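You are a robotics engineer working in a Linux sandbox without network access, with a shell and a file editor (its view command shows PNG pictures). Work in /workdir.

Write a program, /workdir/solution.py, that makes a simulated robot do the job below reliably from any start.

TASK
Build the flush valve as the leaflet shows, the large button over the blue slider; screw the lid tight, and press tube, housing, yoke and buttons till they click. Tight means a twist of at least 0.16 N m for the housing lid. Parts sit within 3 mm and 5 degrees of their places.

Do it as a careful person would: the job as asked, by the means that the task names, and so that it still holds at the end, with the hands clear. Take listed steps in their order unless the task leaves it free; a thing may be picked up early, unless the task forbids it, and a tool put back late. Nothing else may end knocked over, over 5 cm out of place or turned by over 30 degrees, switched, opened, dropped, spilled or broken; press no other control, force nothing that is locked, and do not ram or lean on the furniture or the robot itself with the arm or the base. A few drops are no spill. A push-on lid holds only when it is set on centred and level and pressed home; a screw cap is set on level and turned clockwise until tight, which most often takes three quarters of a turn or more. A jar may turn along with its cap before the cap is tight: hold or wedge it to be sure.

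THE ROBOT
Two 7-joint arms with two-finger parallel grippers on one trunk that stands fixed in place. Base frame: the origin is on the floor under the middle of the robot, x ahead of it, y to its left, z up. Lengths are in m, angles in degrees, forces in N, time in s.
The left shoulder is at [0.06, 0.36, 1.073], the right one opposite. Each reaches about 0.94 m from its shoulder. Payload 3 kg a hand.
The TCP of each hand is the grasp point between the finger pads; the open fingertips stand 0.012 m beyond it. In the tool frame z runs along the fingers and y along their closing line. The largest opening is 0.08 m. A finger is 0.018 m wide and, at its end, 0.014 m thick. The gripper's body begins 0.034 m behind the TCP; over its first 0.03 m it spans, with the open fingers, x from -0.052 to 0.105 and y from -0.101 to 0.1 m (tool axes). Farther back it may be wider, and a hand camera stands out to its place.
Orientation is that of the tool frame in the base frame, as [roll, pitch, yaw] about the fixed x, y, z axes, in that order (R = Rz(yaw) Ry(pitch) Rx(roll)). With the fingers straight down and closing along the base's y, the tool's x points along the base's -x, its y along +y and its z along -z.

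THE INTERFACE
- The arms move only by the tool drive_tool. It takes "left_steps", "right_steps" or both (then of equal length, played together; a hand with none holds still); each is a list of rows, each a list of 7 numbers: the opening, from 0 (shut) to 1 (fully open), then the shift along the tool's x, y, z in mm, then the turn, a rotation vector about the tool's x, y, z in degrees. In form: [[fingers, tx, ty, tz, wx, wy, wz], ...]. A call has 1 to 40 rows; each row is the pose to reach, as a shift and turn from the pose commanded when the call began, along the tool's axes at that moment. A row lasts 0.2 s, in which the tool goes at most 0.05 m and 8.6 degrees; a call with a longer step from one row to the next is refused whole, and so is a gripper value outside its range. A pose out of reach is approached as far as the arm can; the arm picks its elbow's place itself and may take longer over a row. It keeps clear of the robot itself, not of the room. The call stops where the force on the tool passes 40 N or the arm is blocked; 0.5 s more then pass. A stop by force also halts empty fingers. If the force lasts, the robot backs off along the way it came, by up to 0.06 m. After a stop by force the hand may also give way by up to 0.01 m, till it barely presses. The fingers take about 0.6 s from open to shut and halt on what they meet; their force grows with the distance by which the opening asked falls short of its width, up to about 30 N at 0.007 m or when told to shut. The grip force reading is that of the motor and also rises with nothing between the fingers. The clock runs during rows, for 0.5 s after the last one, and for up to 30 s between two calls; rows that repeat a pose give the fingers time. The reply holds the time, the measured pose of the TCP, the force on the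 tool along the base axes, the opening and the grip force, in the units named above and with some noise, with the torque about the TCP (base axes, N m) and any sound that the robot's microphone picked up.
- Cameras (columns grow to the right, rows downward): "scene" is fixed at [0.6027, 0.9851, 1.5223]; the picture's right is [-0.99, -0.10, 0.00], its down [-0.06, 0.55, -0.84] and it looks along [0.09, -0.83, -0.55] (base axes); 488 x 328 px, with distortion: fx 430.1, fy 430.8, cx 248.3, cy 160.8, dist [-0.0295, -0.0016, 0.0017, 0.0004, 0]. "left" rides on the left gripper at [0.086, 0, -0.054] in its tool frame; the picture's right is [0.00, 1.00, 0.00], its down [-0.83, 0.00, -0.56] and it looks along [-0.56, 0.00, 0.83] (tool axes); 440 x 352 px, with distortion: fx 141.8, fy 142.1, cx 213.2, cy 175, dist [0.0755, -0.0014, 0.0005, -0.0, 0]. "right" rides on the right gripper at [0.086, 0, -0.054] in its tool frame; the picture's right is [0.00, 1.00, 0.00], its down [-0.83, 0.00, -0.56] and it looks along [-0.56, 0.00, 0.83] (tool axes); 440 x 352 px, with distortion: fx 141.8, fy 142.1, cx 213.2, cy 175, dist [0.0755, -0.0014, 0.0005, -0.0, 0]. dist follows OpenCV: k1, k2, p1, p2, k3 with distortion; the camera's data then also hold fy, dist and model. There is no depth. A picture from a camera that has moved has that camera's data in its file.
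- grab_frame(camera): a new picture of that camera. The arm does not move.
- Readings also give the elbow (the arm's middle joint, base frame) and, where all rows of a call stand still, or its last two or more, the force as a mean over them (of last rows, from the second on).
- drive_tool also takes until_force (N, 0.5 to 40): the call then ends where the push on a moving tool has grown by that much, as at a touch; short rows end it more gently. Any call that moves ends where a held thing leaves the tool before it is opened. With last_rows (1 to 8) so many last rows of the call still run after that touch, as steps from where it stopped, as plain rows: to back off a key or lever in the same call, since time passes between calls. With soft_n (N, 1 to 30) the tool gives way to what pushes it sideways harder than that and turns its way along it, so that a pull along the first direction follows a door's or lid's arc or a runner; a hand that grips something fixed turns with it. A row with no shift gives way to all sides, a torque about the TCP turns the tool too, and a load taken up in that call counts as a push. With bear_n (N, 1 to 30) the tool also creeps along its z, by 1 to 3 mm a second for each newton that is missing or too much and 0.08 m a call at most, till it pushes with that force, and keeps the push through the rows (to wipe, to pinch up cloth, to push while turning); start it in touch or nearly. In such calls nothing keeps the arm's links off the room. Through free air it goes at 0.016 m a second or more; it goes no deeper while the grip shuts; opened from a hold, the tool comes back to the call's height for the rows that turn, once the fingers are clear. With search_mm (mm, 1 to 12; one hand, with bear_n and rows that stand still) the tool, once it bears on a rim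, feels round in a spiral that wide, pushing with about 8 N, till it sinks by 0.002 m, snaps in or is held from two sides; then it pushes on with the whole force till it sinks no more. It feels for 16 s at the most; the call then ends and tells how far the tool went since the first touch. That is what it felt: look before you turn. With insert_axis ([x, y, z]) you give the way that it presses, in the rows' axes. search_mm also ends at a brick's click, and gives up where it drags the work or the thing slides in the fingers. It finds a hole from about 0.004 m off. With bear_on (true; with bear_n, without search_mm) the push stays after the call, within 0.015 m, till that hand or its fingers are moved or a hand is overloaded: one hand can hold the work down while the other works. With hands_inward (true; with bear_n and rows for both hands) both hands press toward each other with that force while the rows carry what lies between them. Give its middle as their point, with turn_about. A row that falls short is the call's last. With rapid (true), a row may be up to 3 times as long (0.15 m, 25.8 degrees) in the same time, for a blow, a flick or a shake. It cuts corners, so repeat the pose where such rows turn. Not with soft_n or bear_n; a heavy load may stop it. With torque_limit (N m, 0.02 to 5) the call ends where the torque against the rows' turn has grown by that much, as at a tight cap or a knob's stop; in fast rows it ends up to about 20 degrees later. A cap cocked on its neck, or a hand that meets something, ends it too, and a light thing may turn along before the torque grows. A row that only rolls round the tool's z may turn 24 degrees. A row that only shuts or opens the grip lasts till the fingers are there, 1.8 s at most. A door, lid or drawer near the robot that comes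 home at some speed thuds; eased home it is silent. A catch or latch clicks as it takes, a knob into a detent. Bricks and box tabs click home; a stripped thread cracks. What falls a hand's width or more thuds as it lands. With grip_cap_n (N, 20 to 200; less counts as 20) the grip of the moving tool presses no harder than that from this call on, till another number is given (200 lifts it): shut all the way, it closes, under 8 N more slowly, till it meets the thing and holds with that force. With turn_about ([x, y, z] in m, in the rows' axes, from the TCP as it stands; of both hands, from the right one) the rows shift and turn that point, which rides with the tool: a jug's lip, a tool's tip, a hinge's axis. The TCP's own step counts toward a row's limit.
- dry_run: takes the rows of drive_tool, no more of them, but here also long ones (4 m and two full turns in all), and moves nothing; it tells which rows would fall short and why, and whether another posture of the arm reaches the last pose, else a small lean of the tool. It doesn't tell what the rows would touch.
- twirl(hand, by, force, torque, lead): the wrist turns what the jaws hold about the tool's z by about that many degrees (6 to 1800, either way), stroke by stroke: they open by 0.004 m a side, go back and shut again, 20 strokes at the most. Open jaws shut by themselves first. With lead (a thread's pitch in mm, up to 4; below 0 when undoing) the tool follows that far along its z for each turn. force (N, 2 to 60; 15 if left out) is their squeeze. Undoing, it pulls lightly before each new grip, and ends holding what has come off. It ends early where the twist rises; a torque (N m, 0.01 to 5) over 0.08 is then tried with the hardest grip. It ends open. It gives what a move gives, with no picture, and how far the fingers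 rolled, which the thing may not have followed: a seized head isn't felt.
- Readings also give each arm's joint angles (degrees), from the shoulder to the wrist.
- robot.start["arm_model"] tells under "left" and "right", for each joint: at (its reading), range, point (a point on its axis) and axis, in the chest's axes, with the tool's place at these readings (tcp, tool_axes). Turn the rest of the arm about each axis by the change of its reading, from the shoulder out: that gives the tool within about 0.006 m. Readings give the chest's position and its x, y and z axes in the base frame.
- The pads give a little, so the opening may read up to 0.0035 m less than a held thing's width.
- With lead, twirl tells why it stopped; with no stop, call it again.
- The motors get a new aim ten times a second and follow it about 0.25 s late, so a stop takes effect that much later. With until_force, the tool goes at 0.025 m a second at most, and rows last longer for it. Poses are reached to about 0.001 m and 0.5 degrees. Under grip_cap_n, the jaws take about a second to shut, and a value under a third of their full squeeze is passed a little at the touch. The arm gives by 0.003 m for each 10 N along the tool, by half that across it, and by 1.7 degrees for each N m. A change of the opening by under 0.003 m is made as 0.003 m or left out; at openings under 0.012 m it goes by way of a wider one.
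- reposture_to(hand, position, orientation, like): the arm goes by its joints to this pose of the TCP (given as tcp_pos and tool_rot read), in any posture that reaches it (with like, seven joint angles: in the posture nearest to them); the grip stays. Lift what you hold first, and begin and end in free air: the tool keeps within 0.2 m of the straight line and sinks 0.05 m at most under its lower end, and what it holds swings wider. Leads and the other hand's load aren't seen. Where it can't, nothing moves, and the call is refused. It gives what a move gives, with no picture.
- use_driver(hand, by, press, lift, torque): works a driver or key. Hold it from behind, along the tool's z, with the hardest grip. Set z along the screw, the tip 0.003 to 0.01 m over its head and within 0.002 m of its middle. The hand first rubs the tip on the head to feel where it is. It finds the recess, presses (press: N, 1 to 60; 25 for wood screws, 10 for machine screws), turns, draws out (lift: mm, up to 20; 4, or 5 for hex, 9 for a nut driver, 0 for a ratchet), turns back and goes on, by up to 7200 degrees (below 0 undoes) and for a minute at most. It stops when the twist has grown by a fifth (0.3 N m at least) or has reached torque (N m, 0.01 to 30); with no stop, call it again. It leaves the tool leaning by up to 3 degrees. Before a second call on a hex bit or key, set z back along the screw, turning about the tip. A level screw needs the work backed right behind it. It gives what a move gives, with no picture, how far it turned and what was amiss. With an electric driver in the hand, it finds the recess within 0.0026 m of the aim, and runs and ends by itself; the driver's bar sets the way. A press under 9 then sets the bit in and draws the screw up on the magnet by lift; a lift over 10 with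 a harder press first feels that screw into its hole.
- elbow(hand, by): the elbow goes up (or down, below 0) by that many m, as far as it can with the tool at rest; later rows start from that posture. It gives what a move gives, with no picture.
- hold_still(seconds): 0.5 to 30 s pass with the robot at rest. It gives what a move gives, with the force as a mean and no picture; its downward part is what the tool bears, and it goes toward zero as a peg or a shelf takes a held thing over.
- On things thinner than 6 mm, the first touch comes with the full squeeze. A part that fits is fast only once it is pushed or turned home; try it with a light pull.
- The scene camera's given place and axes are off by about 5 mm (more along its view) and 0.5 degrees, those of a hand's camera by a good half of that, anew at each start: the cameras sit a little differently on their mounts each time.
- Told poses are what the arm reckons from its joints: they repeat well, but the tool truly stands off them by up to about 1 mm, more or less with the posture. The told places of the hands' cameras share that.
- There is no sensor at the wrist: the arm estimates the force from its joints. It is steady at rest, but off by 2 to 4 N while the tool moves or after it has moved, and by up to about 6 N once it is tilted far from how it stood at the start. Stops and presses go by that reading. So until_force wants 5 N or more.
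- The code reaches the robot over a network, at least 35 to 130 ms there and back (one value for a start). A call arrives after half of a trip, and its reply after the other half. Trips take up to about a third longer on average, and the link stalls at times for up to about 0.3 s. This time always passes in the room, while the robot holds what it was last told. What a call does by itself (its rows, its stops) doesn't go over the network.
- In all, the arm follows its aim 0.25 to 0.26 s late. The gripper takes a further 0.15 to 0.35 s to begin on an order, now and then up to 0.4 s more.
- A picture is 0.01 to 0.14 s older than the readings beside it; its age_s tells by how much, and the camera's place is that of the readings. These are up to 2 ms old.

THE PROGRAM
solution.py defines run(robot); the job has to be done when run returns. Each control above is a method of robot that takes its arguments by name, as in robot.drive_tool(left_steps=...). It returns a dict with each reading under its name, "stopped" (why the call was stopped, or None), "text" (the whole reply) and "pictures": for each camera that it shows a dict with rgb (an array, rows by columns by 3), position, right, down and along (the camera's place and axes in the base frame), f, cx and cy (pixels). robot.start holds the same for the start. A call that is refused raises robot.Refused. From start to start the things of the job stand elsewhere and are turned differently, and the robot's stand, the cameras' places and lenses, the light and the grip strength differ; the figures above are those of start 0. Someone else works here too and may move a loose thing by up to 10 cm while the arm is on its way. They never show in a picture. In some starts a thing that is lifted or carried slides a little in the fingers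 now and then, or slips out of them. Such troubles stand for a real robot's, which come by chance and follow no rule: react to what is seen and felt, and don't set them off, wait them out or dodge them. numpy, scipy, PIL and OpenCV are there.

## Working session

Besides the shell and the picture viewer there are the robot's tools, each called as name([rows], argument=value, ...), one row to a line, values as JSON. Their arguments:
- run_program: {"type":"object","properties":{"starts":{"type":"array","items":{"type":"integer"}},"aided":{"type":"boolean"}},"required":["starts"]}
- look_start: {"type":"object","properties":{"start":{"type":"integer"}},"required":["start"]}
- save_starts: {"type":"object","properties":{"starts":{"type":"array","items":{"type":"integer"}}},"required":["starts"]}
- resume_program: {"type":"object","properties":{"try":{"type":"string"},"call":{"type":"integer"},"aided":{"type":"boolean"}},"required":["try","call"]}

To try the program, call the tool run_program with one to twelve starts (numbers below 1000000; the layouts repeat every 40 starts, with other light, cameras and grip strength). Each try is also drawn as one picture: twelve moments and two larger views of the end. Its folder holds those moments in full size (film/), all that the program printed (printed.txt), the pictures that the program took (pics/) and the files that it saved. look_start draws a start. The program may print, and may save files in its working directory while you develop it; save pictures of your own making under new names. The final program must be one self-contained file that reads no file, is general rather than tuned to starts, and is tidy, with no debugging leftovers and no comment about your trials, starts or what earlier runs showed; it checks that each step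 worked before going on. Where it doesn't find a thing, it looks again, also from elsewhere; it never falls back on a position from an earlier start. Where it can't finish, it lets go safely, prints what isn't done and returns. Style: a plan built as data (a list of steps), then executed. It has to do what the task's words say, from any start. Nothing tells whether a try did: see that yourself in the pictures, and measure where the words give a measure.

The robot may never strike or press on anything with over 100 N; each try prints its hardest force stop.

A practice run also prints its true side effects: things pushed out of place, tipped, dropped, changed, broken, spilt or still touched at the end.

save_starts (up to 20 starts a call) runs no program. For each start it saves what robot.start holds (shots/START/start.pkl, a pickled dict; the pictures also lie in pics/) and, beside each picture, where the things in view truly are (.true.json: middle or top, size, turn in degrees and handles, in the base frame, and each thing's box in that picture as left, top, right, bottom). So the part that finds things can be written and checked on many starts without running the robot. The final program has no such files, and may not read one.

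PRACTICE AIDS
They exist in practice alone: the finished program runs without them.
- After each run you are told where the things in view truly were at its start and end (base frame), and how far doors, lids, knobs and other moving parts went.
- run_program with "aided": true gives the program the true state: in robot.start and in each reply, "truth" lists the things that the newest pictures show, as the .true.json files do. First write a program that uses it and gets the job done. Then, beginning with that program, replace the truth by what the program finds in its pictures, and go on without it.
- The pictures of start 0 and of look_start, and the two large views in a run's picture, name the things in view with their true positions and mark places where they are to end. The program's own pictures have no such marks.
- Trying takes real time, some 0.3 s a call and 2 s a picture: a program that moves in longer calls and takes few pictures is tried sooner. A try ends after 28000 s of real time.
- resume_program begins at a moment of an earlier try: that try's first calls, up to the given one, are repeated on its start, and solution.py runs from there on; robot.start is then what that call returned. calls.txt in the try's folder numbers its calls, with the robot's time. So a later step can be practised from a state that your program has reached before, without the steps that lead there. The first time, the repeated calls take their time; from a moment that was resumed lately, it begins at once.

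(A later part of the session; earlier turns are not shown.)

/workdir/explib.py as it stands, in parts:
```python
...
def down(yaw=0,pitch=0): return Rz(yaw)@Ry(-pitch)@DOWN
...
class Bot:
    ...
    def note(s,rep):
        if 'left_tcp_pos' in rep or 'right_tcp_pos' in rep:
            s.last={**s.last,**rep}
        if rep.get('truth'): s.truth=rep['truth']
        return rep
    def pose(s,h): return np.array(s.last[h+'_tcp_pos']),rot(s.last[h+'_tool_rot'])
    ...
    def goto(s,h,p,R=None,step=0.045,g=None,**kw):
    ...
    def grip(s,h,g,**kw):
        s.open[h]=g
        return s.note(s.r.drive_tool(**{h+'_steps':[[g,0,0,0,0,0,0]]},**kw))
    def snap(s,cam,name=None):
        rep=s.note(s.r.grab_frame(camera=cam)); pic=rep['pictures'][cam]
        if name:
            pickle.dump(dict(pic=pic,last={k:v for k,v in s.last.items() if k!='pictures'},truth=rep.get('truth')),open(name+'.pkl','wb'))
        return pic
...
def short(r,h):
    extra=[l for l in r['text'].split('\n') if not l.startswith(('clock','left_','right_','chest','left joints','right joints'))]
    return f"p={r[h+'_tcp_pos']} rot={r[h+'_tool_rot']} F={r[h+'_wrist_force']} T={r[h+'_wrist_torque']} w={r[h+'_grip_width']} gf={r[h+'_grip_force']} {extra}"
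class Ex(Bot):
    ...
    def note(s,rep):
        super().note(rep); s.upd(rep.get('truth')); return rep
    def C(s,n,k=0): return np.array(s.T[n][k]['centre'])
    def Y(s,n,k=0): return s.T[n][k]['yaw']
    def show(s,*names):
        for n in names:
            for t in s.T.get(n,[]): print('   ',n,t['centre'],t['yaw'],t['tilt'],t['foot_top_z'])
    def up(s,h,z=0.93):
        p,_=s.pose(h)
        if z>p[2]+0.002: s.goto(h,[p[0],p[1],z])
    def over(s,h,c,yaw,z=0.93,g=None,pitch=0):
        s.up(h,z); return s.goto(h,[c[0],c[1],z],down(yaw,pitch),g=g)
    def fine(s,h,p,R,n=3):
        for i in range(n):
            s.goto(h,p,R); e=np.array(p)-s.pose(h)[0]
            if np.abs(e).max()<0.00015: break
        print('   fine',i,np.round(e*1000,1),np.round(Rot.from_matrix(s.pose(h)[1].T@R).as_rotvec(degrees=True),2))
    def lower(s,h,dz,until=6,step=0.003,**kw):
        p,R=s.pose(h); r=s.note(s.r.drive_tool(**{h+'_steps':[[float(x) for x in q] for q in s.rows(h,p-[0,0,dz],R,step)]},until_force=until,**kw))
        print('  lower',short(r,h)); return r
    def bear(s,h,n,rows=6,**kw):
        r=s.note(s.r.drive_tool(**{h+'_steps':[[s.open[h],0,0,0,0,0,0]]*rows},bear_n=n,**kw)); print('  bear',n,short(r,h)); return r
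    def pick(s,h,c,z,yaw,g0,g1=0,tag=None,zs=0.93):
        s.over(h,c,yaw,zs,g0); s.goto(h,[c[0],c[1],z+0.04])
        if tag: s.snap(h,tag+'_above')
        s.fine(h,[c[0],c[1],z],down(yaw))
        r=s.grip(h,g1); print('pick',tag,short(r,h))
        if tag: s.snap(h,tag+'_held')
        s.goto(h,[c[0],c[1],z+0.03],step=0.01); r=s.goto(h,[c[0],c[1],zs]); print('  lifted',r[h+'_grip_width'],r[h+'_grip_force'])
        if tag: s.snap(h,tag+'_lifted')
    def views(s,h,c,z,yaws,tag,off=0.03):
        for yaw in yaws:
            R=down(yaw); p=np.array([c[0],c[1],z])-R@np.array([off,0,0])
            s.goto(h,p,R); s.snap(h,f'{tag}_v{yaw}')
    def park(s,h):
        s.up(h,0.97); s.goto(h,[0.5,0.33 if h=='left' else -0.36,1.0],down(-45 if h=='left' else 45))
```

```bash
cd /workdir; cat $(ls -d runs/* | tail -1)/printed.txt; tail -2 $(ls -d runs/* | tail -1)/calls.txt
```

```text
   fine 2 [-0.1  0.5 -0.4] [-0.1 -0.2  0. ]
pick seal p=[0.6056, 0.05, 0.759] rot=[180.0, 0.2, 136.0] F=[-1.2, 0.9, 0.4] T=[-0.07, -0.08, -0.08] w=0.0246 gf=2.6 ['stopped in row 1 (left hand): the held thing left the tool; the commanded pose is now the measured one']
  lifted 0.0246 2.9
   fine 2 [ 0.3 -0.3  1.1] [-0.  0.  0.]
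  lower p=[0.6876, -0.0657, 0.792] rot=[-180.0, 0.0, 136.0] F=[0.4, 2.2, -0.2] T=[-0.3, 0.07, -0.01] w=0.0249 gf=3.2 ["stopped in row 9 (left hand): the force on the tool changed by as much as was asked; the commanded pose now lies on the row's line, as far along as the tool got"]
    valve seal [0.687, -0.066, 0.782] -59.0 0 [0.774, 0.791]
    valve seat [0.687, -0.066, 0.761] -90.0 0 [0.74, 0.783]
    valve seal [0.687, -0.066, 0.782] -59.0 0 [0.774, 0.79]
    valve seat [0.687, -0.066, 0.761] -90.0 0 [0.74, 0.783]
   fine 2 [ 0.3 -0.1 -0.1] [-0.   0.1 -0.2]
pick tube p=[0.8014, -0.247, 0.835] rot=[-180.0, 0.1, 179.8] F=[-1.2, -0.6, 0.0] T=[0.07, -0.17, 0.09] w=0.0231 gf=34.0 []
  lifted 0.0231 34.0
    lift tube [0.801, -0.248, 0.919] -102.0 0 [0.871, 0.967]
    lift tube [0.686, -0.066, 0.919] -102.0 0 [0.871, 0.967]
    valve seal [0.687, -0.066, 0.782] -59.0 0 [0.774, 0.79]
   fine 2 [ 0.  -0.3 -1.1] [ 0.1 -0.   0.2]
    lift tube [0.687, -0.066, 0.845] -102.0 0 [0.797, 0.893]
  lower p=[0.6869, -0.0655, 0.8584] rot=[179.9, 0.0, -179.8] F=[-1.4, -0.2, 0.5] T=[-0.06, -0.21, 0.1] w=0.0231 gf=34.1 ["stopped in row 8 (right hand): the force on the tool changed by as much as was asked; the commanded pose now lies on the row's line, as far along as the tool got"]
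    lift tube [0.687, -0.066, 0.827] -102.0 0 [0.779, 0.875]
    valve seal [0.687, -0.066, 0.782] -59.0 0 [0.774, 0.79]
  bear 8 p=[0.6877, -0.0653, 0.8583] rot=[179.8, 0.0, -179.8] F=[-3.1, -0.3, 7.5] T=[-0.13, -0.1, 0.1] w=0.0231 gf=34.0 []
  bear 14 p=[0.6882, -0.065, 0.8581] rot=[179.9, 0.1, -179.8] F=[-3.9, -1.7, 14.9] T=[-0.21, 0.05, 0.07] w=0.0231 gf=34.1 []
  bear 20 p=[0.6885, -0.065, 0.8574] rot=[179.9, 0.2, -179.8] F=[-6.2, -2.9, 20.2] T=[-0.19, 0.05, 0.09] w=0.0231 gf=34.3 ['heard: snap']
    lift tube [0.688, -0.065, 0.826] -102.0 0 [0.778, 0.874]
    valve seal [0.688, -0.065, 0.782] -59.0 0 [0.774, 0.79]
    valve seat [0.688, -0.065, 0.761] -90.0 0 [0.74, 0.783]
goto right [ 0.6886 -0.0649  0.93  ] stopped None err [0.0017 0.0004 0.0116]
    lift tube [0.688, -0.065, 0.826] -102.0 0 [0.778, 0.874]
    valve seal [0.688, -0.065, 0.782] -59.0 0 [0.774, 0.79]
    valve seat [0.688, -0.065, 0.761] -90.0 0 [0.74, 0.783]
73 87.0 s drive_tool
74 89.4 s drive_tool
```

```bash
cd /workdir; cat > e5.py <<'E'
def run(robot):
    b=Ex(robot); b.snap('scene')
    h='right'; P=np.array([0.66,-0.15,0.92]); R=down(90)
    b.goto(h,P,R); 
    def e(): return np.round((b.pose(h)[0]-P)*1000,1), np.round(Rot.from_matrix(R.T@b.pose(h)[1]).as_rotvec(degrees=True),1)
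    print('arrive',*e())
    for i in range(2): b.note(robot.hold_still(seconds=1)); print('still',*e())
    def step(d,n=1):
        d=R.T@np.array(d,float); b.note(robot.drive_tool(right_steps=[[1,*map(float,d),0,0,0]]*n))
    for ax in range(3):
        cum=0; out=[]
        for s in [.3,.3,.3,.3,-.3,-.3,-.3,-.3,-.3,-.3,.6]:
            d=[0,0,0]; d[ax]=s; step(d); cum+=s; out.append((round(cum,1),*map(float,e()[0])))
        print(ax,out)
    for d in ([5,0,0],[-5,0,0],[0,5,0],[0,-5,0],[0,0,5],[0,0,-5],[0,0,30],[0,0,-30]):
        step(d); print(d,*e(),end=' -> '); step([0,0,0],2); print(*e())
    b.park('right')
    S=b.C('valve seat'); sy=b.Y('valve seat')
    c=b.C('ring float'); b.over('left',c,0,g=1)
    b.views('left',c,0.85,[0,-90,-180,-90],'float')
    b.pick('left',c,0.772,-90,0.8,0,'float',zs=0.93)
    b.over('left',S,-90); b.fine('left',[S[0],S[1],0.912],down(-90),1); b.snap('left','float_pre'); b.show('ring float','lift tube')
    b.lower('left',0.058); b.snap('left','float_down'); b.show('ring float')
    r=b.grip('left',0.7); print(short(r,'left')); b.up('left',0.92); b.snap('left','float_done'); b.show('ring float','lift tube','valve housing')
    c=b.C('valve housing'); hy=b.Y('valve housing')
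    b.pick('left',c,0.812,hy,0.95,0,'hous',zs=0.97)
    b.over('left',S,sy,0.97); b.snap('left','hous_pre'); b.show('valve housing')
    b.goto('left',[S[0],S[1],0.955],down(sy))
    b.lower('left',0.06,step=0.005); b.snap('left','hous_down'); b.show('valve housing')
    b.lower('left',0.06,step=0.005); b.snap('left','hous_down2'); b.show('valve housing')
    for n in (8,14,20,26): b.bear('left',n)
    b.snap('left','hous_down3'); b.show('valve housing','valve seat')
    b.grip('left',0.95); b.up('left',0.95); b.snap('left','hous_done'); b.show('valve housing','valve seat','lift tube')
E
cat explib.py e5.py > solution.py
```

```text
(no output)
```

resume_program(try="006_start2", call=74, aided=true)

```text
start 2: the program ran to its end; ended at 208 s after 111 calls; force stops 0; side effects: none; picture: runs/007_start2/film.png
truly, at the start (base frame, m): valve seat middle [0.687, -0.066, 0.761], turned -89.0 degrees; valve seal middle [0.606, 0.05, 0.748], turned -57.0 degrees; ring float middle [0.69, 0.191, 0.757], turned -74.0 degrees; guide post middle [0.788, -0.308, 0.788], turned -102.0 degrees; level slider middle [0.694, -0.166, 0.752], turned -70.0 degrees; guide post middle [0.776, -0.36, 0.788], turned -102.0 degrees; level slider middle [0.609, -0.202, 0.752], turned -71.0 degrees; lift tube middle [0.801, -0.247, 0.804], turned -102.0 degrees; valve housing middle [0.688, 0.056, 0.785], turned -89.0 degrees; housing lid middle [0.808, 0.183, 0.748], turned -110.0 degrees; button yoke middle [0.598, -0.432, 0.752], turned -87.0 degrees; large push button middle [0.772, -0.112, 0.749], turned -67.0 degrees; small push button middle [0.644, -0.325, 0.749], turned -87.0 degrees; post stand middle [0.789, -0.304, 0.754], turned -102.0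 degrees
truly, at the end (base frame, m): valve seat middle [0.689, -0.065, 0.761], turned -90.0 degrees; ring float middle [0.688, -0.066, 0.813], turned -74.0 degrees; guide post middle [0.788, -0.308, 0.788], turned -102.0 degrees; level slider middle [0.694, -0.166, 0.752], turned -70.0 degrees; guide post middle [0.776, -0.36, 0.788], turned -102.0 degrees; level slider middle [0.609, -0.202, 0.752], turned -71.0 degrees; lift tube middle [0.689, -0.066, 0.826], turned -102.0 degrees; valve housing middle [0.689, -0.065, 0.819], turned -90.0 degrees; housing lid middle [0.808, 0.183, 0.748], turned -110.0 degrees; button yoke middle [0.598, -0.432, 0.752], turned -87.0 degrees; large push button middle [0.772, -0.112, 0.749], turned -67.0 degrees; small push button middle [0.644, -0.325, 0.749], turned -87.0 degrees; post stand middle [0.789, -0.304, 0.754], turned -102.0 degrees; valve leaflet middle [1.004, -0.039, 0.873], turned -83.0 degrees
[-0.2  0.2  0.3] [-0.2 -0.1 -0.1]
pick float p=[0.6902, 0.1908, 0.7716] rot=[-179.8, -0.1, 89.9] F=[-1.6, -0.5, 1.6] T=[0.09, -0.05, -0.07] w=0.0418 gf=34.3 []
  lifted 0.0418 34.4
   fine 0 [ 0.2 -0.1  0.4] [-0.3 -0.1  0.2]
    ring float [0.687, -0.064, 0.897] -74.0 0 [0.88, 0.914]
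    lift tube [0.688, -0.065, 0.826] -102.0 0 [0.778, 0.874]
  lower p=[0.6883, -0.0647, 0.854] rot=[-179.8, 0.0, 90.2] F=[-0.1, -0.4, 0.3] T=[0.02, 0.04, 0.01] w=0.0418 gf=33.9 []
    ring float [0.688, -0.064, 0.84] -74.0 0 [0.823, 0.857]
p=[0.6883, -0.0646, 0.8539] rot=[-179.8, 0.0, 90.2] F=[0.0, -0.5, 0.4] T=[0.07, 0.05, 0.0] w=0.0557 gf=0.1 []
    ring float [0.687, -0.066, 0.813] -74.0 0 [0.796, 0.83]
    lift tube [0.688, -0.065, 0.826] -102.0 0 [0.778, 0.874]
    valve housing [0.703, 0.033, 0.785] -72.0 0 [0.74, 0.83]
   fine 2 [-0.4 -0.1 -0.4] [-0.2 -0.  -0.1]
pick hous p=[0.7031, 0.0335, 0.8116] rot=[-179.8, 0.0, 107.9] F=[-0.6, 1.7, 0.5] T=[-0.14, 0.03, -0.06] w=0.0576 gf=33.9 []
  lifted 0.0576 34.6
    valve housing [0.688, -0.065, 0.943] -90.0 0 [0.898, 0.988]
  lower p=[0.6881, -0.0653, 0.8953] rot=[179.9, -0.1, 90.1] F=[-1.3, 1.3, 1.0] T=[-0.14, -0.12, -0.05] w=0.0576 gf=34.2 []
    valve housing [0.688, -0.065, 0.869] -90.0 0 [0.824, 0.914]
  lower p=[0.6888, -0.0648, 0.8464] rot=[-180.0, -0.1, 90.1] F=[-0.1, 1.5, 2.4] T=[-0.21, 0.08, -0.02] w=0.0576 gf=33.9 ["stopped in row 12 (left hand): the force on the tool changed by as much as was asked; the commanded pose now lies on the row's line, as far along as the tool got"]
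    valve housing [0.688, -0.065, 0.82] -90.0 0 [0.775, 0.866]
  bear 8 p=[0.689, -0.0651, 0.8462] rot=[-179.9, 0.0, 90.1] F=[-1.7, 1.8, 7.9] T=[-0.09, 0.16, -0.01] w=0.0576 gf=33.7 []
  bear 14 p=[0.6893, -0.0652, 0.8461] rot=[-179.8, -0.1, 90.1] F=[-3.6, 3.0, 12.8] T=[-0.06, 0.26, 0.0] w=0.0576 gf=33.8 []
  bear 20 p=[0.6893, -0.0651, 0.8464] rot=[-179.9, 0.0, 90.1] F=[-3.0, 2.4, 18.9] T=[0.07, 0.33, -0.03] w=0.0576 gf=33.6 []
  bear 26 p=[0.6895, -0.0651, 0.8451] rot=[-179.9, 0.1, 90.0] F=[-5.0, 5.8, 24.7] T=[-0.07, 0.47, -0.05] w=0.0576 gf=34.2 ['heard: snap']
    valve housing [0.689, -0.065, 0.819] -90.0 0 [0.774, 0.864]
    valve seat [0.689, -0.065, 0.761] -90.0 0 [0.74, 0.783]
goto left [ 0.6895 -0.0649  0.95  ] stopped None err [0.0016 0.0004 0.0145]
    valve housing [0.689, -0.065, 0.819] -90.0 0 [0.774, 0.864]
    valve seat [0.689, -0.065, 0.761] -90.0 0 [0.74, 0.783]
    lift tube [0.689, -0.066, 0.826] -102.0 0 [0.778, 0.874]
```

```bash
cd /workdir; head -16 $(ls -d runs/* | tail -1)/printed.txt; tail -2 $(ls -d runs/* | tail -1)/calls.txt
```

```text
arrive [ 0.4 -0.2 -0.2] [-0.4 -0.1  0.3]
still [ 0.4 -0.3  0. ] [-0.4 -0.1  0.3]
still [ 0.4 -0.3  0. ] [-0.4 -0.1  0.3]
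0 [(0.3, 0.4, -0.3, 0.0), (0.6, 0.4, -0.3, 0.0), (0.9, 0.9, -0.3, 0.2), (1.2, 1.7, -0.5, 0.5), (0.9, 0.7, -0.2, 0.2), (0.6, 0.9, -0.1, 0.3), (0.3, 0.9, -0.1, 0.3), (-0.0, 0.9, -0.1, 0.3), (-0.3, -0.3, 0.4, 0.0), (-0.6, -0.2, 0.3, 0.0), (-0.0, -0.2, 0.3, 0.0)]
1 [(0.3, -0.2, 0.3, 0.0), (0.6, -0.2, 0.3, 0.0), (0.9, 0.5, 1.1, 0.3), (1.2, 0.4, 1.1, 0.1), (0.9, 0.4, 1.1, 0.2), (0.6, -0.2, 0.2, 0.2), (0.3, -0.1, 0.3, 0.4), (-0.0, -0.1, 0.3, 0.4), (-0.3, -0.1, 0.3, 0.4), (-0.6, 0.4, -1.4, 0.2), (-0.0, 0.3, 0.0, 0.0)]
2 [(0.3, 0.1, 0.3, 0.3), (0.6, 0.1, 0.3, 0.3), (0.9, 0.2, 0.2, 1.4), (1.2, 0.2, 0.2, 1.3), (0.9, 0.2, 0.2, 1.4), (0.6, 0.2, 0.2, 1.4), (0.3, 0.2, 0.2, 0.4), (-0.0, 0.2, 0.2, 0.5), (-0.3, 0.2, 0.2, 0.5), (-0.6, 0.2, 0.2, 0.5), (-0.0, 0.2, 0.2, 0.5)]
[5, 0, 0] [5.1 0.1 0.4] [-0.4 -0.1  0.3] -> [5.1 0.2 0.5] [-0.4 -0.1  0.3]
[-5, 0, 0] [0.5 0.  0.5] [-0.4 -0.1  0.3] -> [ 0.6 -0.1  0.5] [-0.4 -0.1  0.3]
[0, 5, 0] [0.1 5.  0.6] [-0.4 -0.1  0.3] -> [0.2 4.8 0.4] [-0.4 -0.1  0.3]
[0, -5, 0] [ 0.6 -0.4  0.5] [-0.4 -0.1  0.3] -> [ 0.6 -0.2  0.4] [-0.4 -0.1  0.3]
[0, 0, 5] [ 0.6 -0.2  5.9] [-0.4 -0.1  0.3] -> [ 0.7 -0.2  5.5] [-0.4 -0.1  0.3]
[0, 0, -5] [ 0.6 -0.2  0.4] [-0.4 -0.1  0.3] -> [ 0.5 -0.2  0.5] [-0.4 -0.1  0.3]
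[0, 0, 30] [ 0.2 -0.8 30.7] [-0.2 -0.2  0.3] -> [ 0.2 -0.9 30.6] [-0.2 -0.2  0.3]
[0, 0, -30] [-0.3  0.1  0.2] [-0.2 -0.2  0.3] -> [-0.3  0.   0.2] [-0.2 -0.2  0.3]
   fine 2 [-0.2  0.2  0.3] [-0.2 -0.1 -0.1]
pick float p=[0.6902, 0.1908, 0.7716] rot=[-179.8, -0.1, 89.9] F=[-1.6, -0.5, 1.6] T=[0.09, -0.05, -0.07] w=0.0418 gf=34.3 []
184 207.7 s drive_tool
185 207.8 s grab_frame
```

```bash
cd /workdir; cat > e6.py <<'E'
def run(robot):
    b=Ex(robot); b.snap('left')
    S=b.C('valve housing'); sy=b.Y('valve seat')
    b.views('left',S,0.93,[-90,0,-90,-180],'asm1',off=0.02)
    c=b.C('housing lid'); b.over('left',c,-180,0.95,g=1)
    b.views('left',c,0.81,[-180,-90,0],'lid',off=0.01)
    b.pick('left',c,0.755,0,1,0,'lid',zs=0.93)
    b.over('left',S,0); b.fine('left',[S[0],S[1],0.895],down(0),1); b.snap('left','lid_pre'); b.show('housing lid')
    b.lower('left',0.04); b.snap('left','lid_down'); b.show('housing lid','valve housing')
    b.bear('left',6); b.snap('left'); b.show('housing lid','valve housing')
    for i in range(7):
        r=b.note(robot.drive_tool(left_steps=[[0,0,0,0,0,0,5*k] for k in range(1,7)],bear_n=12,torque_limit=0.3)); print('turn',short(r,'left'))
        b.snap('left'); b.show('housing lid','valve housing')
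E
cat explib.py e6.py > solution.py
```

```text
(no output)
```

resume_program(try="007_start2", call=185, aided=true)

```text
start 2: the program ran to its end; ended at 265 s after 50 calls; force stops 1, the hardest at 40 N; side effects: valve lid is still touched; picture: runs/008_start2/film.png
truly, at the start (base frame, m): valve seat middle [0.687, -0.066, 0.761], turned -89.0 degrees; valve seal middle [0.606, 0.05, 0.748], turned -57.0 degrees; ring float middle [0.69, 0.191, 0.757], turned -74.0 degrees; guide post middle [0.788, -0.308, 0.788], turned -102.0 degrees; level slider middle [0.694, -0.166, 0.752], turned -70.0 degrees; guide post middle [0.776, -0.36, 0.788], turned -102.0 degrees; level slider middle [0.609, -0.202, 0.752], turned -71.0 degrees; lift tube middle [0.801, -0.247, 0.804], turned -102.0 degrees; valve housing middle [0.688, 0.056, 0.785], turned -89.0 degrees; housing lid middle [0.808, 0.183, 0.748], turned -110.0 degrees; button yoke middle [0.598, -0.432, 0.752], turned -87.0 degrees; large push button middle [0.772, -0.112, 0.749], turned -67.0 degrees; small push button middle [0.644, -0.325, 0.749], turned -87.0 degrees; post stand middle [0.789, -0.304, 0.754], turned -102.0 degrees
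truly, at the end (base frame, m): valve seat middle [0.691, -0.066, 0.761], turned -93.0 degrees; valve seal middle [0.691, -0.066, 0.782], turned -61.0 degrees; guide post middle [0.788, -0.308, 0.788], turned -102.0 degrees; level slider middle [0.694, -0.166, 0.752], turned -70.0 degrees; guide post middle [0.776, -0.36, 0.788], turned -102.0 degrees; level slider middle [0.609, -0.202, 0.752], turned -71.0 degrees; lift tube middle [0.691, -0.066, 0.826], turned -105.0 degrees; valve housing middle [0.691, -0.066, 0.819], turned -93.0 degrees; housing lid middle [0.691, -0.066, 0.867], turned 41.0 degrees; button yoke middle [0.598, -0.432, 0.752], turned -87.0 degrees; large push button middle [0.772, -0.112, 0.749], turned -67.0 degrees; small push button middle [0.644, -0.325, 0.749], turned -87.0 degrees; post stand middle [0.789, -0.304, 0.754], turned -102.0 degrees; valve leaflet middle [1.004, -0.039, 0.873], turned -83.0 degrees
ed by as much as was asked; the commanded pose now lies on the row's line, as far along as the tool got"]
    housing lid [0.689, -0.065, 0.869] -109.0 0 [0.861, 0.877]
    valve housing [0.689, -0.065, 0.819] -90.0 0 [0.774, 0.864]
  bear 6 p=[0.69, -0.0652, 0.8757] rot=[179.7, -0.2, -179.8] F=[-1.6, 1.6, 5.2] T=[-0.11, -0.05, 0.09] w=0.0572 gf=34.0 ['stops so far: 1, the hardest at 40 N']
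    housing lid [0.689, -0.065, 0.869] -109.0 0 [0.861, 0.877]
    valve housing [0.689, -0.065, 0.819] -90.0 0 [0.774, 0.864]
turn p=[0.6903, -0.0653, 0.8754] rot=[179.7, -0.1, 150.1] F=[-4.0, 3.5, 10.8] T=[-0.16, -0.19, -0.04] w=0.0572 gf=34.2 ['stops so far: 1, the hardest at 40 N']
    housing lid [0.69, -0.065, 0.869] -139.0 0 [0.861, 0.877]
    valve housing [0.689, -0.065, 0.819] -91.0 0 [0.774, 0.864]
turn p=[0.6906, -0.0655, 0.8751] rot=[179.8, -0.1, 119.9] F=[-3.7, 4.5, 11.6] T=[-0.23, -0.22, 0.09] w=0.0572 gf=34.0 ['stops so far: 1, the hardest at 40 N']
    housing lid [0.69, -0.066, 0.869] -169.0 0 [0.861, 0.877]
    valve housing [0.69, -0.065, 0.819] -91.0 0 [0.774, 0.864]
turn p=[0.6905, -0.0655, 0.8749] rot=[179.8, -0.2, 90.3] F=[-2.4, 2.2, 12.0] T=[-0.13, -0.11, -0.01] w=0.0572 gf=33.5 ['stops so far: 1, the hardest at 40 N']
    housing lid [0.69, -0.065, 0.868] 161.0 0 [0.86, 0.877]
    valve housing [0.69, -0.065, 0.819] -91.0 0 [0.774, 0.864]
turn p=[0.6909, -0.0656, 0.8747] rot=[179.9, -0.2, 60.1] F=[-4.1, 1.3, 14.3] T=[0.09, -0.21, -0.04] w=0.0572 gf=34.0 ['stops so far: 1, the hardest at 40 N']
    housing lid [0.691, -0.066, 0.868] 131.0 0 [0.86, 0.876]
    valve housing [0.691, -0.065, 0.819] -92.0 0 [0.774, 0.864]
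turn p=[0.6908, -0.0654, 0.8744] rot=[179.8, -0.1, 30.4] F=[-2.1, 2.8, 12.1] T=[-0.17, -0.05, -0.06] w=0.0572 gf=33.9 ['stops so far: 1, the hardest at 40 N']
    housing lid [0.691, -0.065, 0.868] 101.0 0 [0.86, 0.876]
    valve housing [0.691, -0.065, 0.819] -92.0 0 [0.774, 0.864]
turn p=[0.6911, -0.0653, 0.8742] rot=[179.9, -0.1, 0.1] F=[-3.0, 4.9, 12.2] T=[-0.3, -0.09, 0.04] w=0.0572 gf=34.0 ['stops so far: 1, the hardest at 40 N']
    housing lid [0.691, -0.066, 0.868] 71.0 0 [0.86, 0.876]
    valve housing [0.691, -0.066, 0.819] -93.0 0 [0.774, 0.864]
turn p=[0.6912, -0.065, 0.8737] rot=[179.9, -0.2, -30.1] F=[0.3, 0.1, 9.8] T=[-0.33, 0.06, 0.03] w=0.0572 gf=34.0 ['stops so far: 1, the hardest at 40 N']
    housing lid [0.691, -0.066, 0.867] 41.0 0 [0.859, 0.876]
    valve housing [0.691, -0.066, 0.819] -93.0 0 [0.774, 0.864]
```

```bash
cd /workdir; head -18 $(ls -d runs/* | tail -1)/printed.txt; tail -18 $(ls -d runs/* | tail -1)/calls.txt | tr '\n' ';'
```

```text
goto left [0.808 0.183 0.755] stopped stopped in row 2 (left hand): the force on the tool passed its limit at 40 N (the readings are from after the stop); the commanded pose is now the measured one err [0.0008 0.     0.0013]
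   fine 2 [-0.1 -0.5  0.6] [ 0.3  0.2 -0.1]
pick lid p=[0.808, 0.1835, 0.7543] rot=[179.7, 0.2, 179.9] F=[0.3, -0.5, 0.9] T=[0.01, 0.01, 0.01] w=0.0572 gf=34.0 ['stops so far: 1, the hardest at 40 N']
  lifted 0.0572 33.6
   fine 0 [-0.3 -0.6  0. ] [ 0.4 -0.3  0.2]
    housing lid [0.689, -0.065, 0.888] -109.0 1 [0.88, 0.896]
  lower p=[0.6898, -0.065, 0.8757] rot=[179.7, -0.2, -179.8] F=[-0.5, 0.5, 1.8] T=[-0.14, -0.13, 0.09] w=0.0572 gf=33.6 ['stops so far: 1, the hardest at 40 N', "stopped in row 9 (left hand): the force on the tool changed by as much as was asked; the commanded pose now lies on the row's line, as far along as the tool got"]
    housing lid [0.689, -0.065, 0.869] -109.0 0 [0.861, 0.877]
    valve housing [0.689, -0.065, 0.819] -90.0 0 [0.774, 0.864]
  bear 6 p=[0.69, -0.0652, 0.8757] rot=[179.7, -0.2, -179.8] F=[-1.6, 1.6, 5.2] T=[-0.11, -0.05, 0.09] w=0.0572 gf=34.0 ['stops so far: 1, the hardest at 40 N']
    housing lid [0.689, -0.065, 0.869] -109.0 0 [0.861, 0.877]
    valve housing [0.689, -0.065, 0.819] -90.0 0 [0.774, 0.864]
turn p=[0.6903, -0.0653, 0.8754] rot=[179.7, -0.1, 150.1] F=[-4.0, 3.5, 10.8] T=[-0.16, -0.19, -0.04] w=0.0572 gf=34.2 ['stops so far: 1, the hardest at 40 N']
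    housing lid [0.69, -0.065, 0.869] -139.0 0 [0.861, 0.877]
    valve housing [0.689, -0.065, 0.819] -91.0 0 [0.774, 0.864]
turn p=[0.6906, -0.0655, 0.8751] rot=[179.8, -0.1, 119.9] F=[-3.7, 4.5, 11.6] T=[-0.23, -0.22, 0.09] w=0.0572 gf=34.0 ['stops so far: 1, the hardest at 40 N']
    housing lid [0.69, -0.066, 0.869] -169.0 0 [0.861, 0.877]
    valve housing [0.69, -0.065, 0.819] -91.0 0 [0.774, 0.864]
218 248.8 s drive_tool;219 248.9 s grab_frame;220 250.7 s drive_tool;221 250.8 s grab_frame;222 252.7 s drive_tool;223 252.8 s grab_frame;224 254.8 s drive_tool;225 254.9 s grab_frame;226 256.7 s drive_tool;227 256.8 s grab_frame;228 258.6 s drive_tool;229 258.7 s grab_frame;230 260.6 s drive_tool;231 260.6 s grab_frame;232 262.5 s drive_tool;233 262.6 s grab_frame;234 264.4 s drive_tool;235 264.5 s grab_frame;
```

```bash
cd /workdir; cat > e7.py <<'E'
def run(robot):
    b=Ex(robot); b.snap('left'); b.open['left']=0
    S=b.C('valve housing')
    for j in range(2):
        b.grip('left',0.85); p,_=b.pose('left'); p[:2]=S[:2]; p[2]=b.C('housing lid')[2]+0.007
        for y in (-130,-50,30,60): b.goto('left',p,down(y))
        b.grip('left',0); b.bear('left',15,3)
        for i in range(8):
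            r=b.note(robot.drive_tool(left_steps=[[0,0,0,0,0,0,3*k] for k in range(1,11)],bear_n=20,torque_limit=0.35)); print('turn',short(r,'left'))
            b.snap('left'); b.show('housing lid','valve housing')
            if r['stopped']: return
E
cat explib.py e7.py > solution.py
```

```text
(no output)
```

resume_program(try="008_start2", call=235, aided=true)

```text
start 2: the program ran to its end; ended at 340 s after 47 calls; force stops 1, the hardest at 40 N; side effects: valve lid is still touched; picture: runs/009_start2/film.png
truly, at the start (base frame, m): valve seat middle [0.687, -0.066, 0.761], turned -89.0 degrees; valve seal middle [0.606, 0.05, 0.748], turned -57.0 degrees; ring float middle [0.69, 0.191, 0.757], turned -74.0 degrees; guide post middle [0.788, -0.308, 0.788], turned -102.0 degrees; level slider middle [0.694, -0.166, 0.752], turned -70.0 degrees; guide post middle [0.776, -0.36, 0.788], turned -102.0 degrees; level slider middle [0.609, -0.202, 0.752], turned -71.0 degrees; lift tube middle [0.801, -0.247, 0.804], turned -102.0 degrees; valve housing middle [0.688, 0.056, 0.785], turned -89.0 degrees; housing lid middle [0.808, 0.183, 0.748], turned -110.0 degrees; button yoke middle [0.598, -0.432, 0.752], turned -87.0 degrees; large push button middle [0.772, -0.112, 0.749], turned -67.0 degrees; small push button middle [0.644, -0.325, 0.749], turned -87.0 degrees; post stand middle [0.789, -0.304, 0.754], turned -102.0 degrees
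truly, at the end (base frame, m): valve seat middle [0.692, -0.067, 0.761], turned -97.0 degrees; valve seal middle [0.692, -0.067, 0.782], turned -65.0 degrees; guide post middle [0.788, -0.308, 0.788], turned -102.0 degrees; level slider middle [0.694, -0.166, 0.752], turned -70.0 degrees; guide post middle [0.776, -0.36, 0.788], turned -102.0 degrees; level slider middle [0.609, -0.202, 0.752], turned -71.0 degrees; lift tube middle [0.692, -0.067, 0.826], turned -109.0 degrees; valve housing middle [0.692, -0.067, 0.819], turned -97.0 degrees; housing lid middle [0.692, -0.067, 0.863], turned -78.0 degrees; button yoke middle [0.598, -0.432, 0.752], turned -87.0 degrees; large push button middle [0.772, -0.112, 0.749], turned -67.0 degrees; small push button middle [0.644, -0.325, 0.749], turned -87.0 degrees; post stand middle [0.789, -0.304, 0.754], turned -102.0 degrees; valve leaflet middle [1.004, -0.039, 0.873], turned -83.0 degrees
4]
goto left [ 0.691 -0.066  0.873] stopped None err [ 0.0031 -0.0011  0.0137]
  bear 15 p=[0.6913, -0.0662, 0.8733] rot=[180.0, 0.1, -120.2] F=[-4.2, 2.5, 14.5] T=[0.14, 0.15, -0.09] w=0.0565 gf=34.7 ['stops so far: 1, the hardest at 40 N']
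turn p=[0.6921, -0.0666, 0.8728] rot=[180.0, 0.2, -150.3] F=[-5.2, 3.6, 20.3] T=[0.17, 0.21, 0.03] w=0.0565 gf=34.1 ['stops so far: 1, the hardest at 40 N']
    housing lid [0.692, -0.067, 0.865] 132.0 0 [0.857, 0.873]
    valve housing [0.692, -0.067, 0.819] -96.0 0 [0.774, 0.864]
turn p=[0.6926, -0.0668, 0.8725] rot=[-180.0, 0.5, 179.8] F=[-4.2, 4.2, 19.7] T=[-0.13, -0.08, -0.02] w=0.0565 gf=34.2 ['stops so far: 1, the hardest at 40 N']
    housing lid [0.692, -0.067, 0.865] 102.0 0 [0.857, 0.873]
    valve housing [0.692, -0.067, 0.819] -96.0 0 [0.774, 0.864]
turn p=[0.6926, -0.0667, 0.8723] rot=[-179.9, 0.6, 150.2] F=[-3.0, 2.6, 20.2] T=[-0.02, -0.02, -0.06] w=0.0565 gf=33.9 ['stops so far: 1, the hardest at 40 N']
    housing lid [0.692, -0.067, 0.865] 72.0 0 [0.857, 0.873]
    valve housing [0.692, -0.067, 0.819] -96.0 0 [0.774, 0.864]
turn p=[0.6926, -0.0671, 0.8719] rot=[179.9, 0.5, 119.8] F=[-3.6, 3.6, 18.4] T=[-0.31, 0.03, 0.04] w=0.0565 gf=34.1 ['stops so far: 1, the hardest at 40 N']
    housing lid [0.692, -0.067, 0.864] 42.0 0 [0.856, 0.873]
    valve housing [0.692, -0.067, 0.819] -96.0 0 [0.774, 0.864]
turn p=[0.6926, -0.067, 0.8717] rot=[179.9, 0.5, 90.1] F=[-0.8, 1.8, 20.7] T=[-0.06, 0.51, 0.04] w=0.0565 gf=34.3 ['stops so far: 1, the hardest at 40 N']
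    housing lid [0.692, -0.067, 0.864] 12.0 0 [0.856, 0.872]
    valve housing [0.692, -0.067, 0.819] -96.0 0 [0.774, 0.864]
turn p=[0.6927, -0.067, 0.8714] rot=[179.8, 0.1, 60.1] F=[-1.3, 3.9, 19.1] T=[-0.3, 0.29, 0.06] w=0.0565 gf=34.1 ['stops so far: 1, the hardest at 40 N']
    housing lid [0.692, -0.067, 0.864] -18.0 0 [0.856, 0.872]
    valve housing [0.692, -0.067, 0.819] -97.0 0 [0.774, 0.864]
turn p=[0.6929, -0.0669, 0.871] rot=[179.7, -0.2, 29.8] F=[-1.6, 0.5, 17.9] T=[0.2, 0.21, -0.02] w=0.0565 gf=34.1 ['stops so far: 1, the hardest at 40 N']
    housing lid [0.692, -0.067, 0.864] -48.0 0 [0.856, 0.872]
    valve housing [0.692, -0.067, 0.819] -97.0 0 [0.774, 0.864]
turn p=[0.6931, -0.067, 0.8707] rot=[179.8, -0.5, 0.2] F=[-3.3, 2.3, 20.8] T=[-0.05, 0.01, 0.06] w=0.0565 gf=34.2 ['stops so far: 1, the hardest at 40 N']
    housing lid [0.692, -0.067, 0.863] -78.0 0 [0.855, 0.871]
    valve housing [0.692, -0.067, 0.819] -97.0 0 [0.774, 0.864]
```

```bash
cd /workdir; tail -3 $(ls -d runs/* | tail -1)/calls.txt | tr '\n' ';'
```

```text
280 336.9 s grab_frame;281 339.9 s drive_tool;282 340.0 s grab_frame;
```

```bash
cd /workdir; cat > e8.py <<'E'
def run(robot):
    b=Ex(robot); b.snap('left'); b.open['left']=0
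    b.note(robot.drive_tool(left_steps=[[0,0,0,0,0,0,0]]))
    for j in range(4):
        r=b.note(robot.twirl(hand='left',by=180,force=25,torque=0.3,lead=3)); print('twirl',r['clock'],short(r,'left'))
        b.snap('left'); b.show('housing lid','valve housing')
        if abs(b.Y('valve housing')+97)>10: break
E
cat explib.py e8.py > solution.py
```

```text
(no output)
```

resume_program(try="009_start2", call=282, aided=true)

```text
start 2: the program ran to its end; ended at 358 s after 4 calls; force stops 0; side effects: none; picture: runs/010_start2/film.png
truly, at the start (base frame, m): valve seat middle [0.687, -0.066, 0.761], turned -89.0 degrees; valve seal middle [0.606, 0.05, 0.748], turned -57.0 degrees; ring float middle [0.69, 0.191, 0.757], turned -74.0 degrees; guide post middle [0.788, -0.308, 0.788], turned -102.0 degrees; level slider middle [0.694, -0.166, 0.752], turned -70.0 degrees; guide post middle [0.776, -0.36, 0.788], turned -102.0 degrees; level slider middle [0.609, -0.202, 0.752], turned -71.0 degrees; lift tube middle [0.801, -0.247, 0.804], turned -102.0 degrees; valve housing middle [0.688, 0.056, 0.785], turned -89.0 degrees; housing lid middle [0.808, 0.183, 0.748], turned -110.0 degrees; button yoke middle [0.598, -0.432, 0.752], turned -87.0 degrees; large push button middle [0.772, -0.112, 0.749], turned -67.0 degrees; small push button middle [0.644, -0.325, 0.749], turned -87.0 degrees; post stand middle [0.789, -0.304, 0.754], turned -102.0 degrees
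truly, at the end (base frame, m): valve seat middle [0.693, -0.064, 0.761], turned 105.0 degrees; valve seal middle [0.693, -0.064, 0.782], turned 136.0 degrees; guide post middle [0.788, -0.308, 0.788], turned -102.0 degrees; level slider middle [0.694, -0.166, 0.752], turned -70.0 degrees; guide post middle [0.776, -0.36, 0.788], turned -102.0 degrees; level slider middle [0.609, -0.202, 0.752], turned -71.0 degrees; lift tube middle [0.693, -0.064, 0.826], turned 93.0 degrees; valve housing middle [0.693, -0.064, 0.819], turned 105.0 degrees; housing lid middle [0.693, -0.064, 0.863], turned 102.0 degrees; button yoke middle [0.598, -0.432, 0.752], turned -87.0 degrees; large push button middle [0.772, -0.112, 0.749], turned -67.0 degrees; small push button middle [0.644, -0.325, 0.749], turned -87.0 degrees; post stand middle [0.789, -0.304, 0.754], turned -102.0 degrees; valve leaflet middle [1.004, -0.039, 0.873], turned -83.0 degrees
twirl 357.9 p=[0.6914, -0.0642, 0.8712] rot=[179.9, -0.3, -0.2] F=[-0.6, 1.2, -0.2] T=[-0.15, -0.11, -0.04] w=0.0715 gf=0.0 ['stops so far: 1, the hardest at 40 N', 'fingers rolled: 180.0', 'strokes: 2']
    housing lid [0.693, -0.064, 0.863] 102.0 0 [0.855, 0.871]
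    valve housing [0.693, -0.064, 0.819] 105.0 0 [0.774, 0.864]
```

```bash
cd /workdir; tail -12 $(ls -d runs/* | tail -1)/calls.txt | tr '\n' ';'; head -4 $(ls -d runs/* | tail -1)/printed.txt
```

```text
275 331.2 s drive_tool;276 331.4 s grab_frame;277 334.1 s drive_tool;278 334.1 s grab_frame;279 336.8 s drive_tool;280 336.9 s grab_frame;281 339.9 s drive_tool;282 340.0 s grab_frame;283 340.1 s grab_frame;284 340.9 s drive_tool;285 357.9 s twirl;286 358.0 s grab_frame;twirl 357.9 p=[0.6914, -0.0642, 0.8712] rot=[179.9, -0.3, -0.2] F=[-0.6, 1.2, -0.2] T=[-0.15, -0.11, -0.04] w=0.0715 gf=0.0 ['stops so far: 1, the hardest at 40 N', 'fingers rolled: 180.0', 'strokes: 2']
    housing lid [0.693, -0.064, 0.863] 102.0 0 [0.855, 0.871]
    valve housing [0.693, -0.064, 0.819] 105.0 0 [0.774, 0.864]
```

```bash
cd /workdir; cat > e8.py <<'E'
def run(robot):
    b=Ex(robot); b.open['left']=0
    for i in range(22):
        r=b.note(robot.drive_tool(left_steps=[[0,0,0,0,0,0,2.5]]+[[0,0,0,0,0,0,5]]*3,bear_n=28,bear_on=True))
        b.snap('left'); print(r['left_tool_rot'][2],r['left_tcp_pos'][2],r['left_wrist_force'][2],r['left_wrist_torque'][2],b.Y('housing lid'),b.Y('valve housing'),[l for l in r['text'].split('\n') if 'heard' in l],r['stopped'])
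E
cat explib.py e8.py > solution.py
```

```text
(no output)
```

resume_program(try="009_start2", call=282, aided=true)

```text
start 2: the program ran to its end; ended at 371 s after 44 calls; force stops 0; side effects: valve lid is still touched; picture: runs/011_start2/film.png
truly, at the start (base frame, m): valve seat middle [0.687, -0.066, 0.761], turned -89.0 degrees; valve seal middle [0.606, 0.05, 0.748], turned -57.0 degrees; ring float middle [0.69, 0.191, 0.757], turned -74.0 degrees; guide post middle [0.788, -0.308, 0.788], turned -102.0 degrees; level slider middle [0.694, -0.166, 0.752], turned -70.0 degrees; guide post middle [0.776, -0.36, 0.788], turned -102.0 degrees; level slider middle [0.609, -0.202, 0.752], turned -71.0 degrees; lift tube middle [0.801, -0.247, 0.804], turned -102.0 degrees; valve housing middle [0.688, 0.056, 0.785], turned -89.0 degrees; housing lid middle [0.808, 0.183, 0.748], turned -110.0 degrees; button yoke middle [0.598, -0.432, 0.752], turned -87.0 degrees; large push button middle [0.772, -0.112, 0.749], turned -67.0 degrees; small push button middle [0.644, -0.325, 0.749], turned -87.0 degrees; post stand middle [0.789, -0.304, 0.754], turned -102.0 degrees
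truly, at the end (base frame, m): valve seat middle [0.693, -0.068, 0.761], turned -97.0 degrees; guide post middle [0.788, -0.308, 0.788], turned -102.0 degrees; level slider middle [0.694, -0.166, 0.752], turned -70.0 degrees; guide post middle [0.776, -0.36, 0.788], turned -102.0 degrees; level slider middle [0.609, -0.202, 0.752], turned -71.0 degrees; lift tube middle [0.692, -0.068, 0.826], turned -109.0 degrees; valve housing middle [0.692, -0.067, 0.819], turned -97.0 degrees; housing lid middle [0.692, -0.067, 0.863], turned -166.0 degrees; button yoke middle [0.598, -0.432, 0.752], turned -87.0 degrees; large push button middle [0.772, -0.112, 0.749], turned -67.0 degrees; small push button middle [0.644, -0.325, 0.749], turned -87.0 degrees; post stand middle [0.789, -0.304, 0.754], turned -102.0 degrees; valve leaflet middle [1.004, -0.039, 0.873], turned -83.0 degrees
-4.9 0.8708 28.2 -0.06 -83.0 -97.0 [] None
-10.0 0.8707 27.2 -0.07 -88.0 -97.0 [] None
-15.1 0.8707 28.7 -0.01 -93.0 -97.0 [] None
-20.2 0.8706 27.2 -0.03 -98.0 -97.0 [] None
-25.0 0.8706 28.6 0.03 -103.0 -97.0 [] None
-29.9 0.8705 27.7 0.04 -108.0 -97.0 [] None
-35.1 0.8705 27.6 -0.05 -113.0 -97.0 [] None
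-40.0 0.8705 27.8 -0.05 -118.0 -97.0 [] None
-45.0 0.8704 28.1 -0.06 -123.0 -97.0 [] None
-50.1 0.8704 29.3 -0.09 -128.0 -97.0 [] None
-55.1 0.8703 27.2 -0.04 -133.0 -97.0 [] None
-60.1 0.8703 29.8 -0.08 -138.0 -97.0 [] None
-64.9 0.8702 29.4 -0.06 -143.0 -97.0 [] None
-70.1 0.8702 27.2 -0.02 -148.0 -97.0 [] None
-75.1 0.8699 27.1 0.01 -153.0 -97.0 [] None
-79.9 0.8699 28.4 0.01 -158.0 -97.0 [] None
-84.9 0.8698 27.3 0.1 -163.0 -97.0 [] None
-88.3 0.8698 25.5 -0.07 -166.0 -97.0 ['heard: pop'] None
-88.3 0.8697 27.3 -0.13 -166.0 -97.0 [] None
-88.3 0.8697 27.0 -0.13 -166.0 -97.0 [] None
-88.3 0.8697 27.0 -0.13 -166.0 -97.0 [] None
-88.3 0.8697 27.2 -0.13 -166.0 -97.0 [] None
```

```bash
cd /workdir; cat > e8.py <<'E'
def run(robot):
    b=Ex(robot); b.open['left']=0
    p,_=b.pose('left'); b.grip('left',0.85); b.goto('left',p,down(-110)); b.goto('left',p,down(-20)); b.goto('left',p,down(20)); b.grip('left',0)
    b.bear('left',28,3,bear_on=True)
    r=b.note(robot.drive_tool(left_steps=[[0,0,0,0,0,0,5*k] for k in range(1,11)],bear_n=28,bear_on=True))
    for i in range(26):
        r=b.note(robot.drive_tool(left_steps=[[0,0,0,0,0,0,2.5]]+[[0,0,0,0,0,0,5]]*3,bear_n=28,bear_on=True))
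        if i%2==0: b.snap('left')
        print(r['left_tool_rot'][2],r['left_tcp_pos'][2],r['left_wrist_force'][2],r['left_wrist_torque'][2],b.Y('housing lid'),b.Y('valve housing'),[l for l in r['text'].split('\n') if 'heard' in l],r['stopped'])
E
cat explib.py e8.py > solution.py
```

```text
(no output)
```

resume_program(try="009_start2", call=282, aided=true)

```text
start 2: the program ran to its end; ended at 393 s after 46 calls; force stops 0; side effects: valve lid is still touched; picture: runs/012_start2/film.png
truly, at the start (base frame, m): valve seat middle [0.687, -0.066, 0.761], turned -89.0 degrees; valve seal middle [0.606, 0.05, 0.748], turned -57.0 degrees; ring float middle [0.69, 0.191, 0.757], turned -74.0 degrees; guide post middle [0.788, -0.308, 0.788], turned -102.0 degrees; level slider middle [0.694, -0.166, 0.752], turned -70.0 degrees; guide post middle [0.776, -0.36, 0.788], turned -102.0 degrees; level slider middle [0.609, -0.202, 0.752], turned -71.0 degrees; lift tube middle [0.801, -0.247, 0.804], turned -102.0 degrees; valve housing middle [0.688, 0.056, 0.785], turned -89.0 degrees; housing lid middle [0.808, 0.183, 0.748], turned -110.0 degrees; button yoke middle [0.598, -0.432, 0.752], turned -87.0 degrees; large push button middle [0.772, -0.112, 0.749], turned -67.0 degrees; small push button middle [0.644, -0.325, 0.749], turned -87.0 degrees; post stand middle [0.789, -0.304, 0.754], turned -102.0 degrees
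truly, at the end (base frame, m): valve seat middle [0.695, -0.068, 0.761], turned -97.0 degrees; valve seal middle [0.694, -0.069, 0.782], turned -66.0 degrees; guide post middle [0.788, -0.308, 0.788], turned -102.0 degrees; level slider middle [0.694, -0.166, 0.752], turned -70.0 degrees; guide post middle [0.776, -0.36, 0.788], turned -102.0 degrees; level slider middle [0.609, -0.202, 0.752], turned -71.0 degrees; lift tube middle [0.694, -0.069, 0.826], turned -109.0 degrees; valve housing middle [0.695, -0.068, 0.819], turned -97.0 degrees; housing lid middle [0.695, -0.068, 0.862], turned 100.0 degrees; button yoke middle [0.598, -0.432, 0.752], turned -87.0 degrees; large push button middle [0.772, -0.112, 0.749], turned -67.0 degrees; small push button middle [0.644, -0.325, 0.749], turned -87.0 degrees; post stand middle [0.789, -0.304, 0.754], turned -102.0 degrees; valve leaflet middle [1.004, -0.039, 0.873], turned -83.0 degrees
goto left [ 0.693  -0.0669  0.8708] stopped None err [ 0.002  -0.0006  0.0122]
  bear 28 p=[0.6943, -0.0677, 0.871] rot=[-179.6, 0.4, -159.9] F=[-6.9, 4.2, 25.4] T=[0.09, -0.08, 0.03] w=0.057 gf=33.9 ['stops so far: 1, the hardest at 40 N']
145.3 0.8684 29.3 -0.02 -135.0 -97.0 [] None
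140.1 0.8684 27.6 -0.06 -140.0 -97.0 [] None
135.0 0.8683 28.4 -0.01 -145.0 -97.0 [] None
130.0 0.8683 27.4 -0.05 -150.0 -97.0 [] None
125.2 0.8682 28.9 0.0 -155.0 -97.0 [] None
120.1 0.8681 27.1 -0.04 -160.0 -97.0 [] None
115.3 0.8681 28.7 0.01 -165.0 -97.0 [] None
110.3 0.868 27.9 -0.05 -170.0 -97.0 [] None
105.1 0.868 27.8 -0.04 -175.0 -97.0 [] None
100.0 0.8679 28.4 0.04 -180.0 -97.0 [] None
95.3 0.8679 28.3 -0.03 175.0 -97.0 [] None
90.0 0.8679 29.1 -0.07 170.0 -97.0 [] None
85.1 0.8679 30.9 0.01 165.0 -97.0 [] None
80.0 0.8678 27.7 0.02 160.0 -97.0 [] None
75.2 0.8678 28.9 0.06 155.0 -97.0 [] None
70.1 0.8677 28.4 0.08 150.0 -97.0 [] None
65.1 0.8677 26.6 0.01 145.0 -97.0 [] None
60.2 0.8676 29.0 -0.04 140.0 -97.0 [] None
55.3 0.8676 28.4 -0.09 135.0 -97.0 [] None
50.1 0.8675 28.0 -0.09 130.0 -97.0 [] None
45.3 0.8675 28.7 0.03 125.0 -97.0 [] None
40.1 0.8674 28.9 0.04 120.0 -97.0 [] None
35.2 0.8674 28.5 0.03 115.0 -97.0 [] None
30.1 0.8673 27.7 -0.08 110.0 -97.0 [] None
25.3 0.8673 26.9 -0.03 105.0 -97.0 [] None
20.3 0.8672 27.9 -0.11 100.0 -97.0 [] None
```

```bash
cd /workdir; head -3 $(ls -d runs/* | tail -1)/printed.txt
```

```text
goto left [ 0.693  -0.0669  0.8708] stopped None err [ 0.002  -0.0006  0.0122]
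  bear 28 p=[0.6943, -0.0677, 0.871] rot=[-179.6, 0.4, -159.9] F=[-6.9, 4.2, 25.4] T=[0.09, -0.08, 0.03] w=0.057 gf=33.9 ['stops so far: 1, the hardest at 40 N']
145.3 0.8684 29.3 -0.02 -135.0 -97.0 [] None
```

```bash
cd /workdir; cat > e8.py <<'E'
def run(robot):
    b=Ex(robot); b.open['left']=0
    def regrip():
        p,_=b.pose('left'); b.goto('left',p+[0,0,0.006],g=0); b.grip('left',0.85)
        p[2]=b.C('housing lid')[2]+0.007; p[:2]=b.C('housing lid')[:2]
        b.goto('left',p,down(-110)); b.goto('left',p,down(-20)); b.goto('left',p,down(50)); b.grip('left',0)
        b.bear('left',20,3,bear_on=True)
    b.snap('left')
    for j in range(4):
        regrip()
        r=b.note(robot.drive_tool(left_steps=[[0,0,0,0,0,0,7*k] for k in range(1,26)],bear_n=20,bear_on=True,torque_limit=0.25))
        b.snap('left'); print('stroke',r['clock'],short(r,'left')); b.show('housing lid','valve housing')
        if r['stopped']: break
    for i in range(20):
        r=b.note(robot.drive_tool(left_steps=[[0,0,0,0,0,0,1.5]]+[[0,0,0,0,0,0,3]]*3,bear_n=30,bear_on=True))
        if i%2==0: b.snap('left')
        print(r['left_tool_rot'][2],r['left_tcp_pos'][2],r['left_wrist_force'][2],r['left_wrist_torque'][2],b.Y('housing lid'),b.Y('valve housing'),[l for l in r['text'].split('\n') if 'heard' in l],r['stopped'])
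E
cat explib.py e8.py > solution.py
```

```text
(no output)
```

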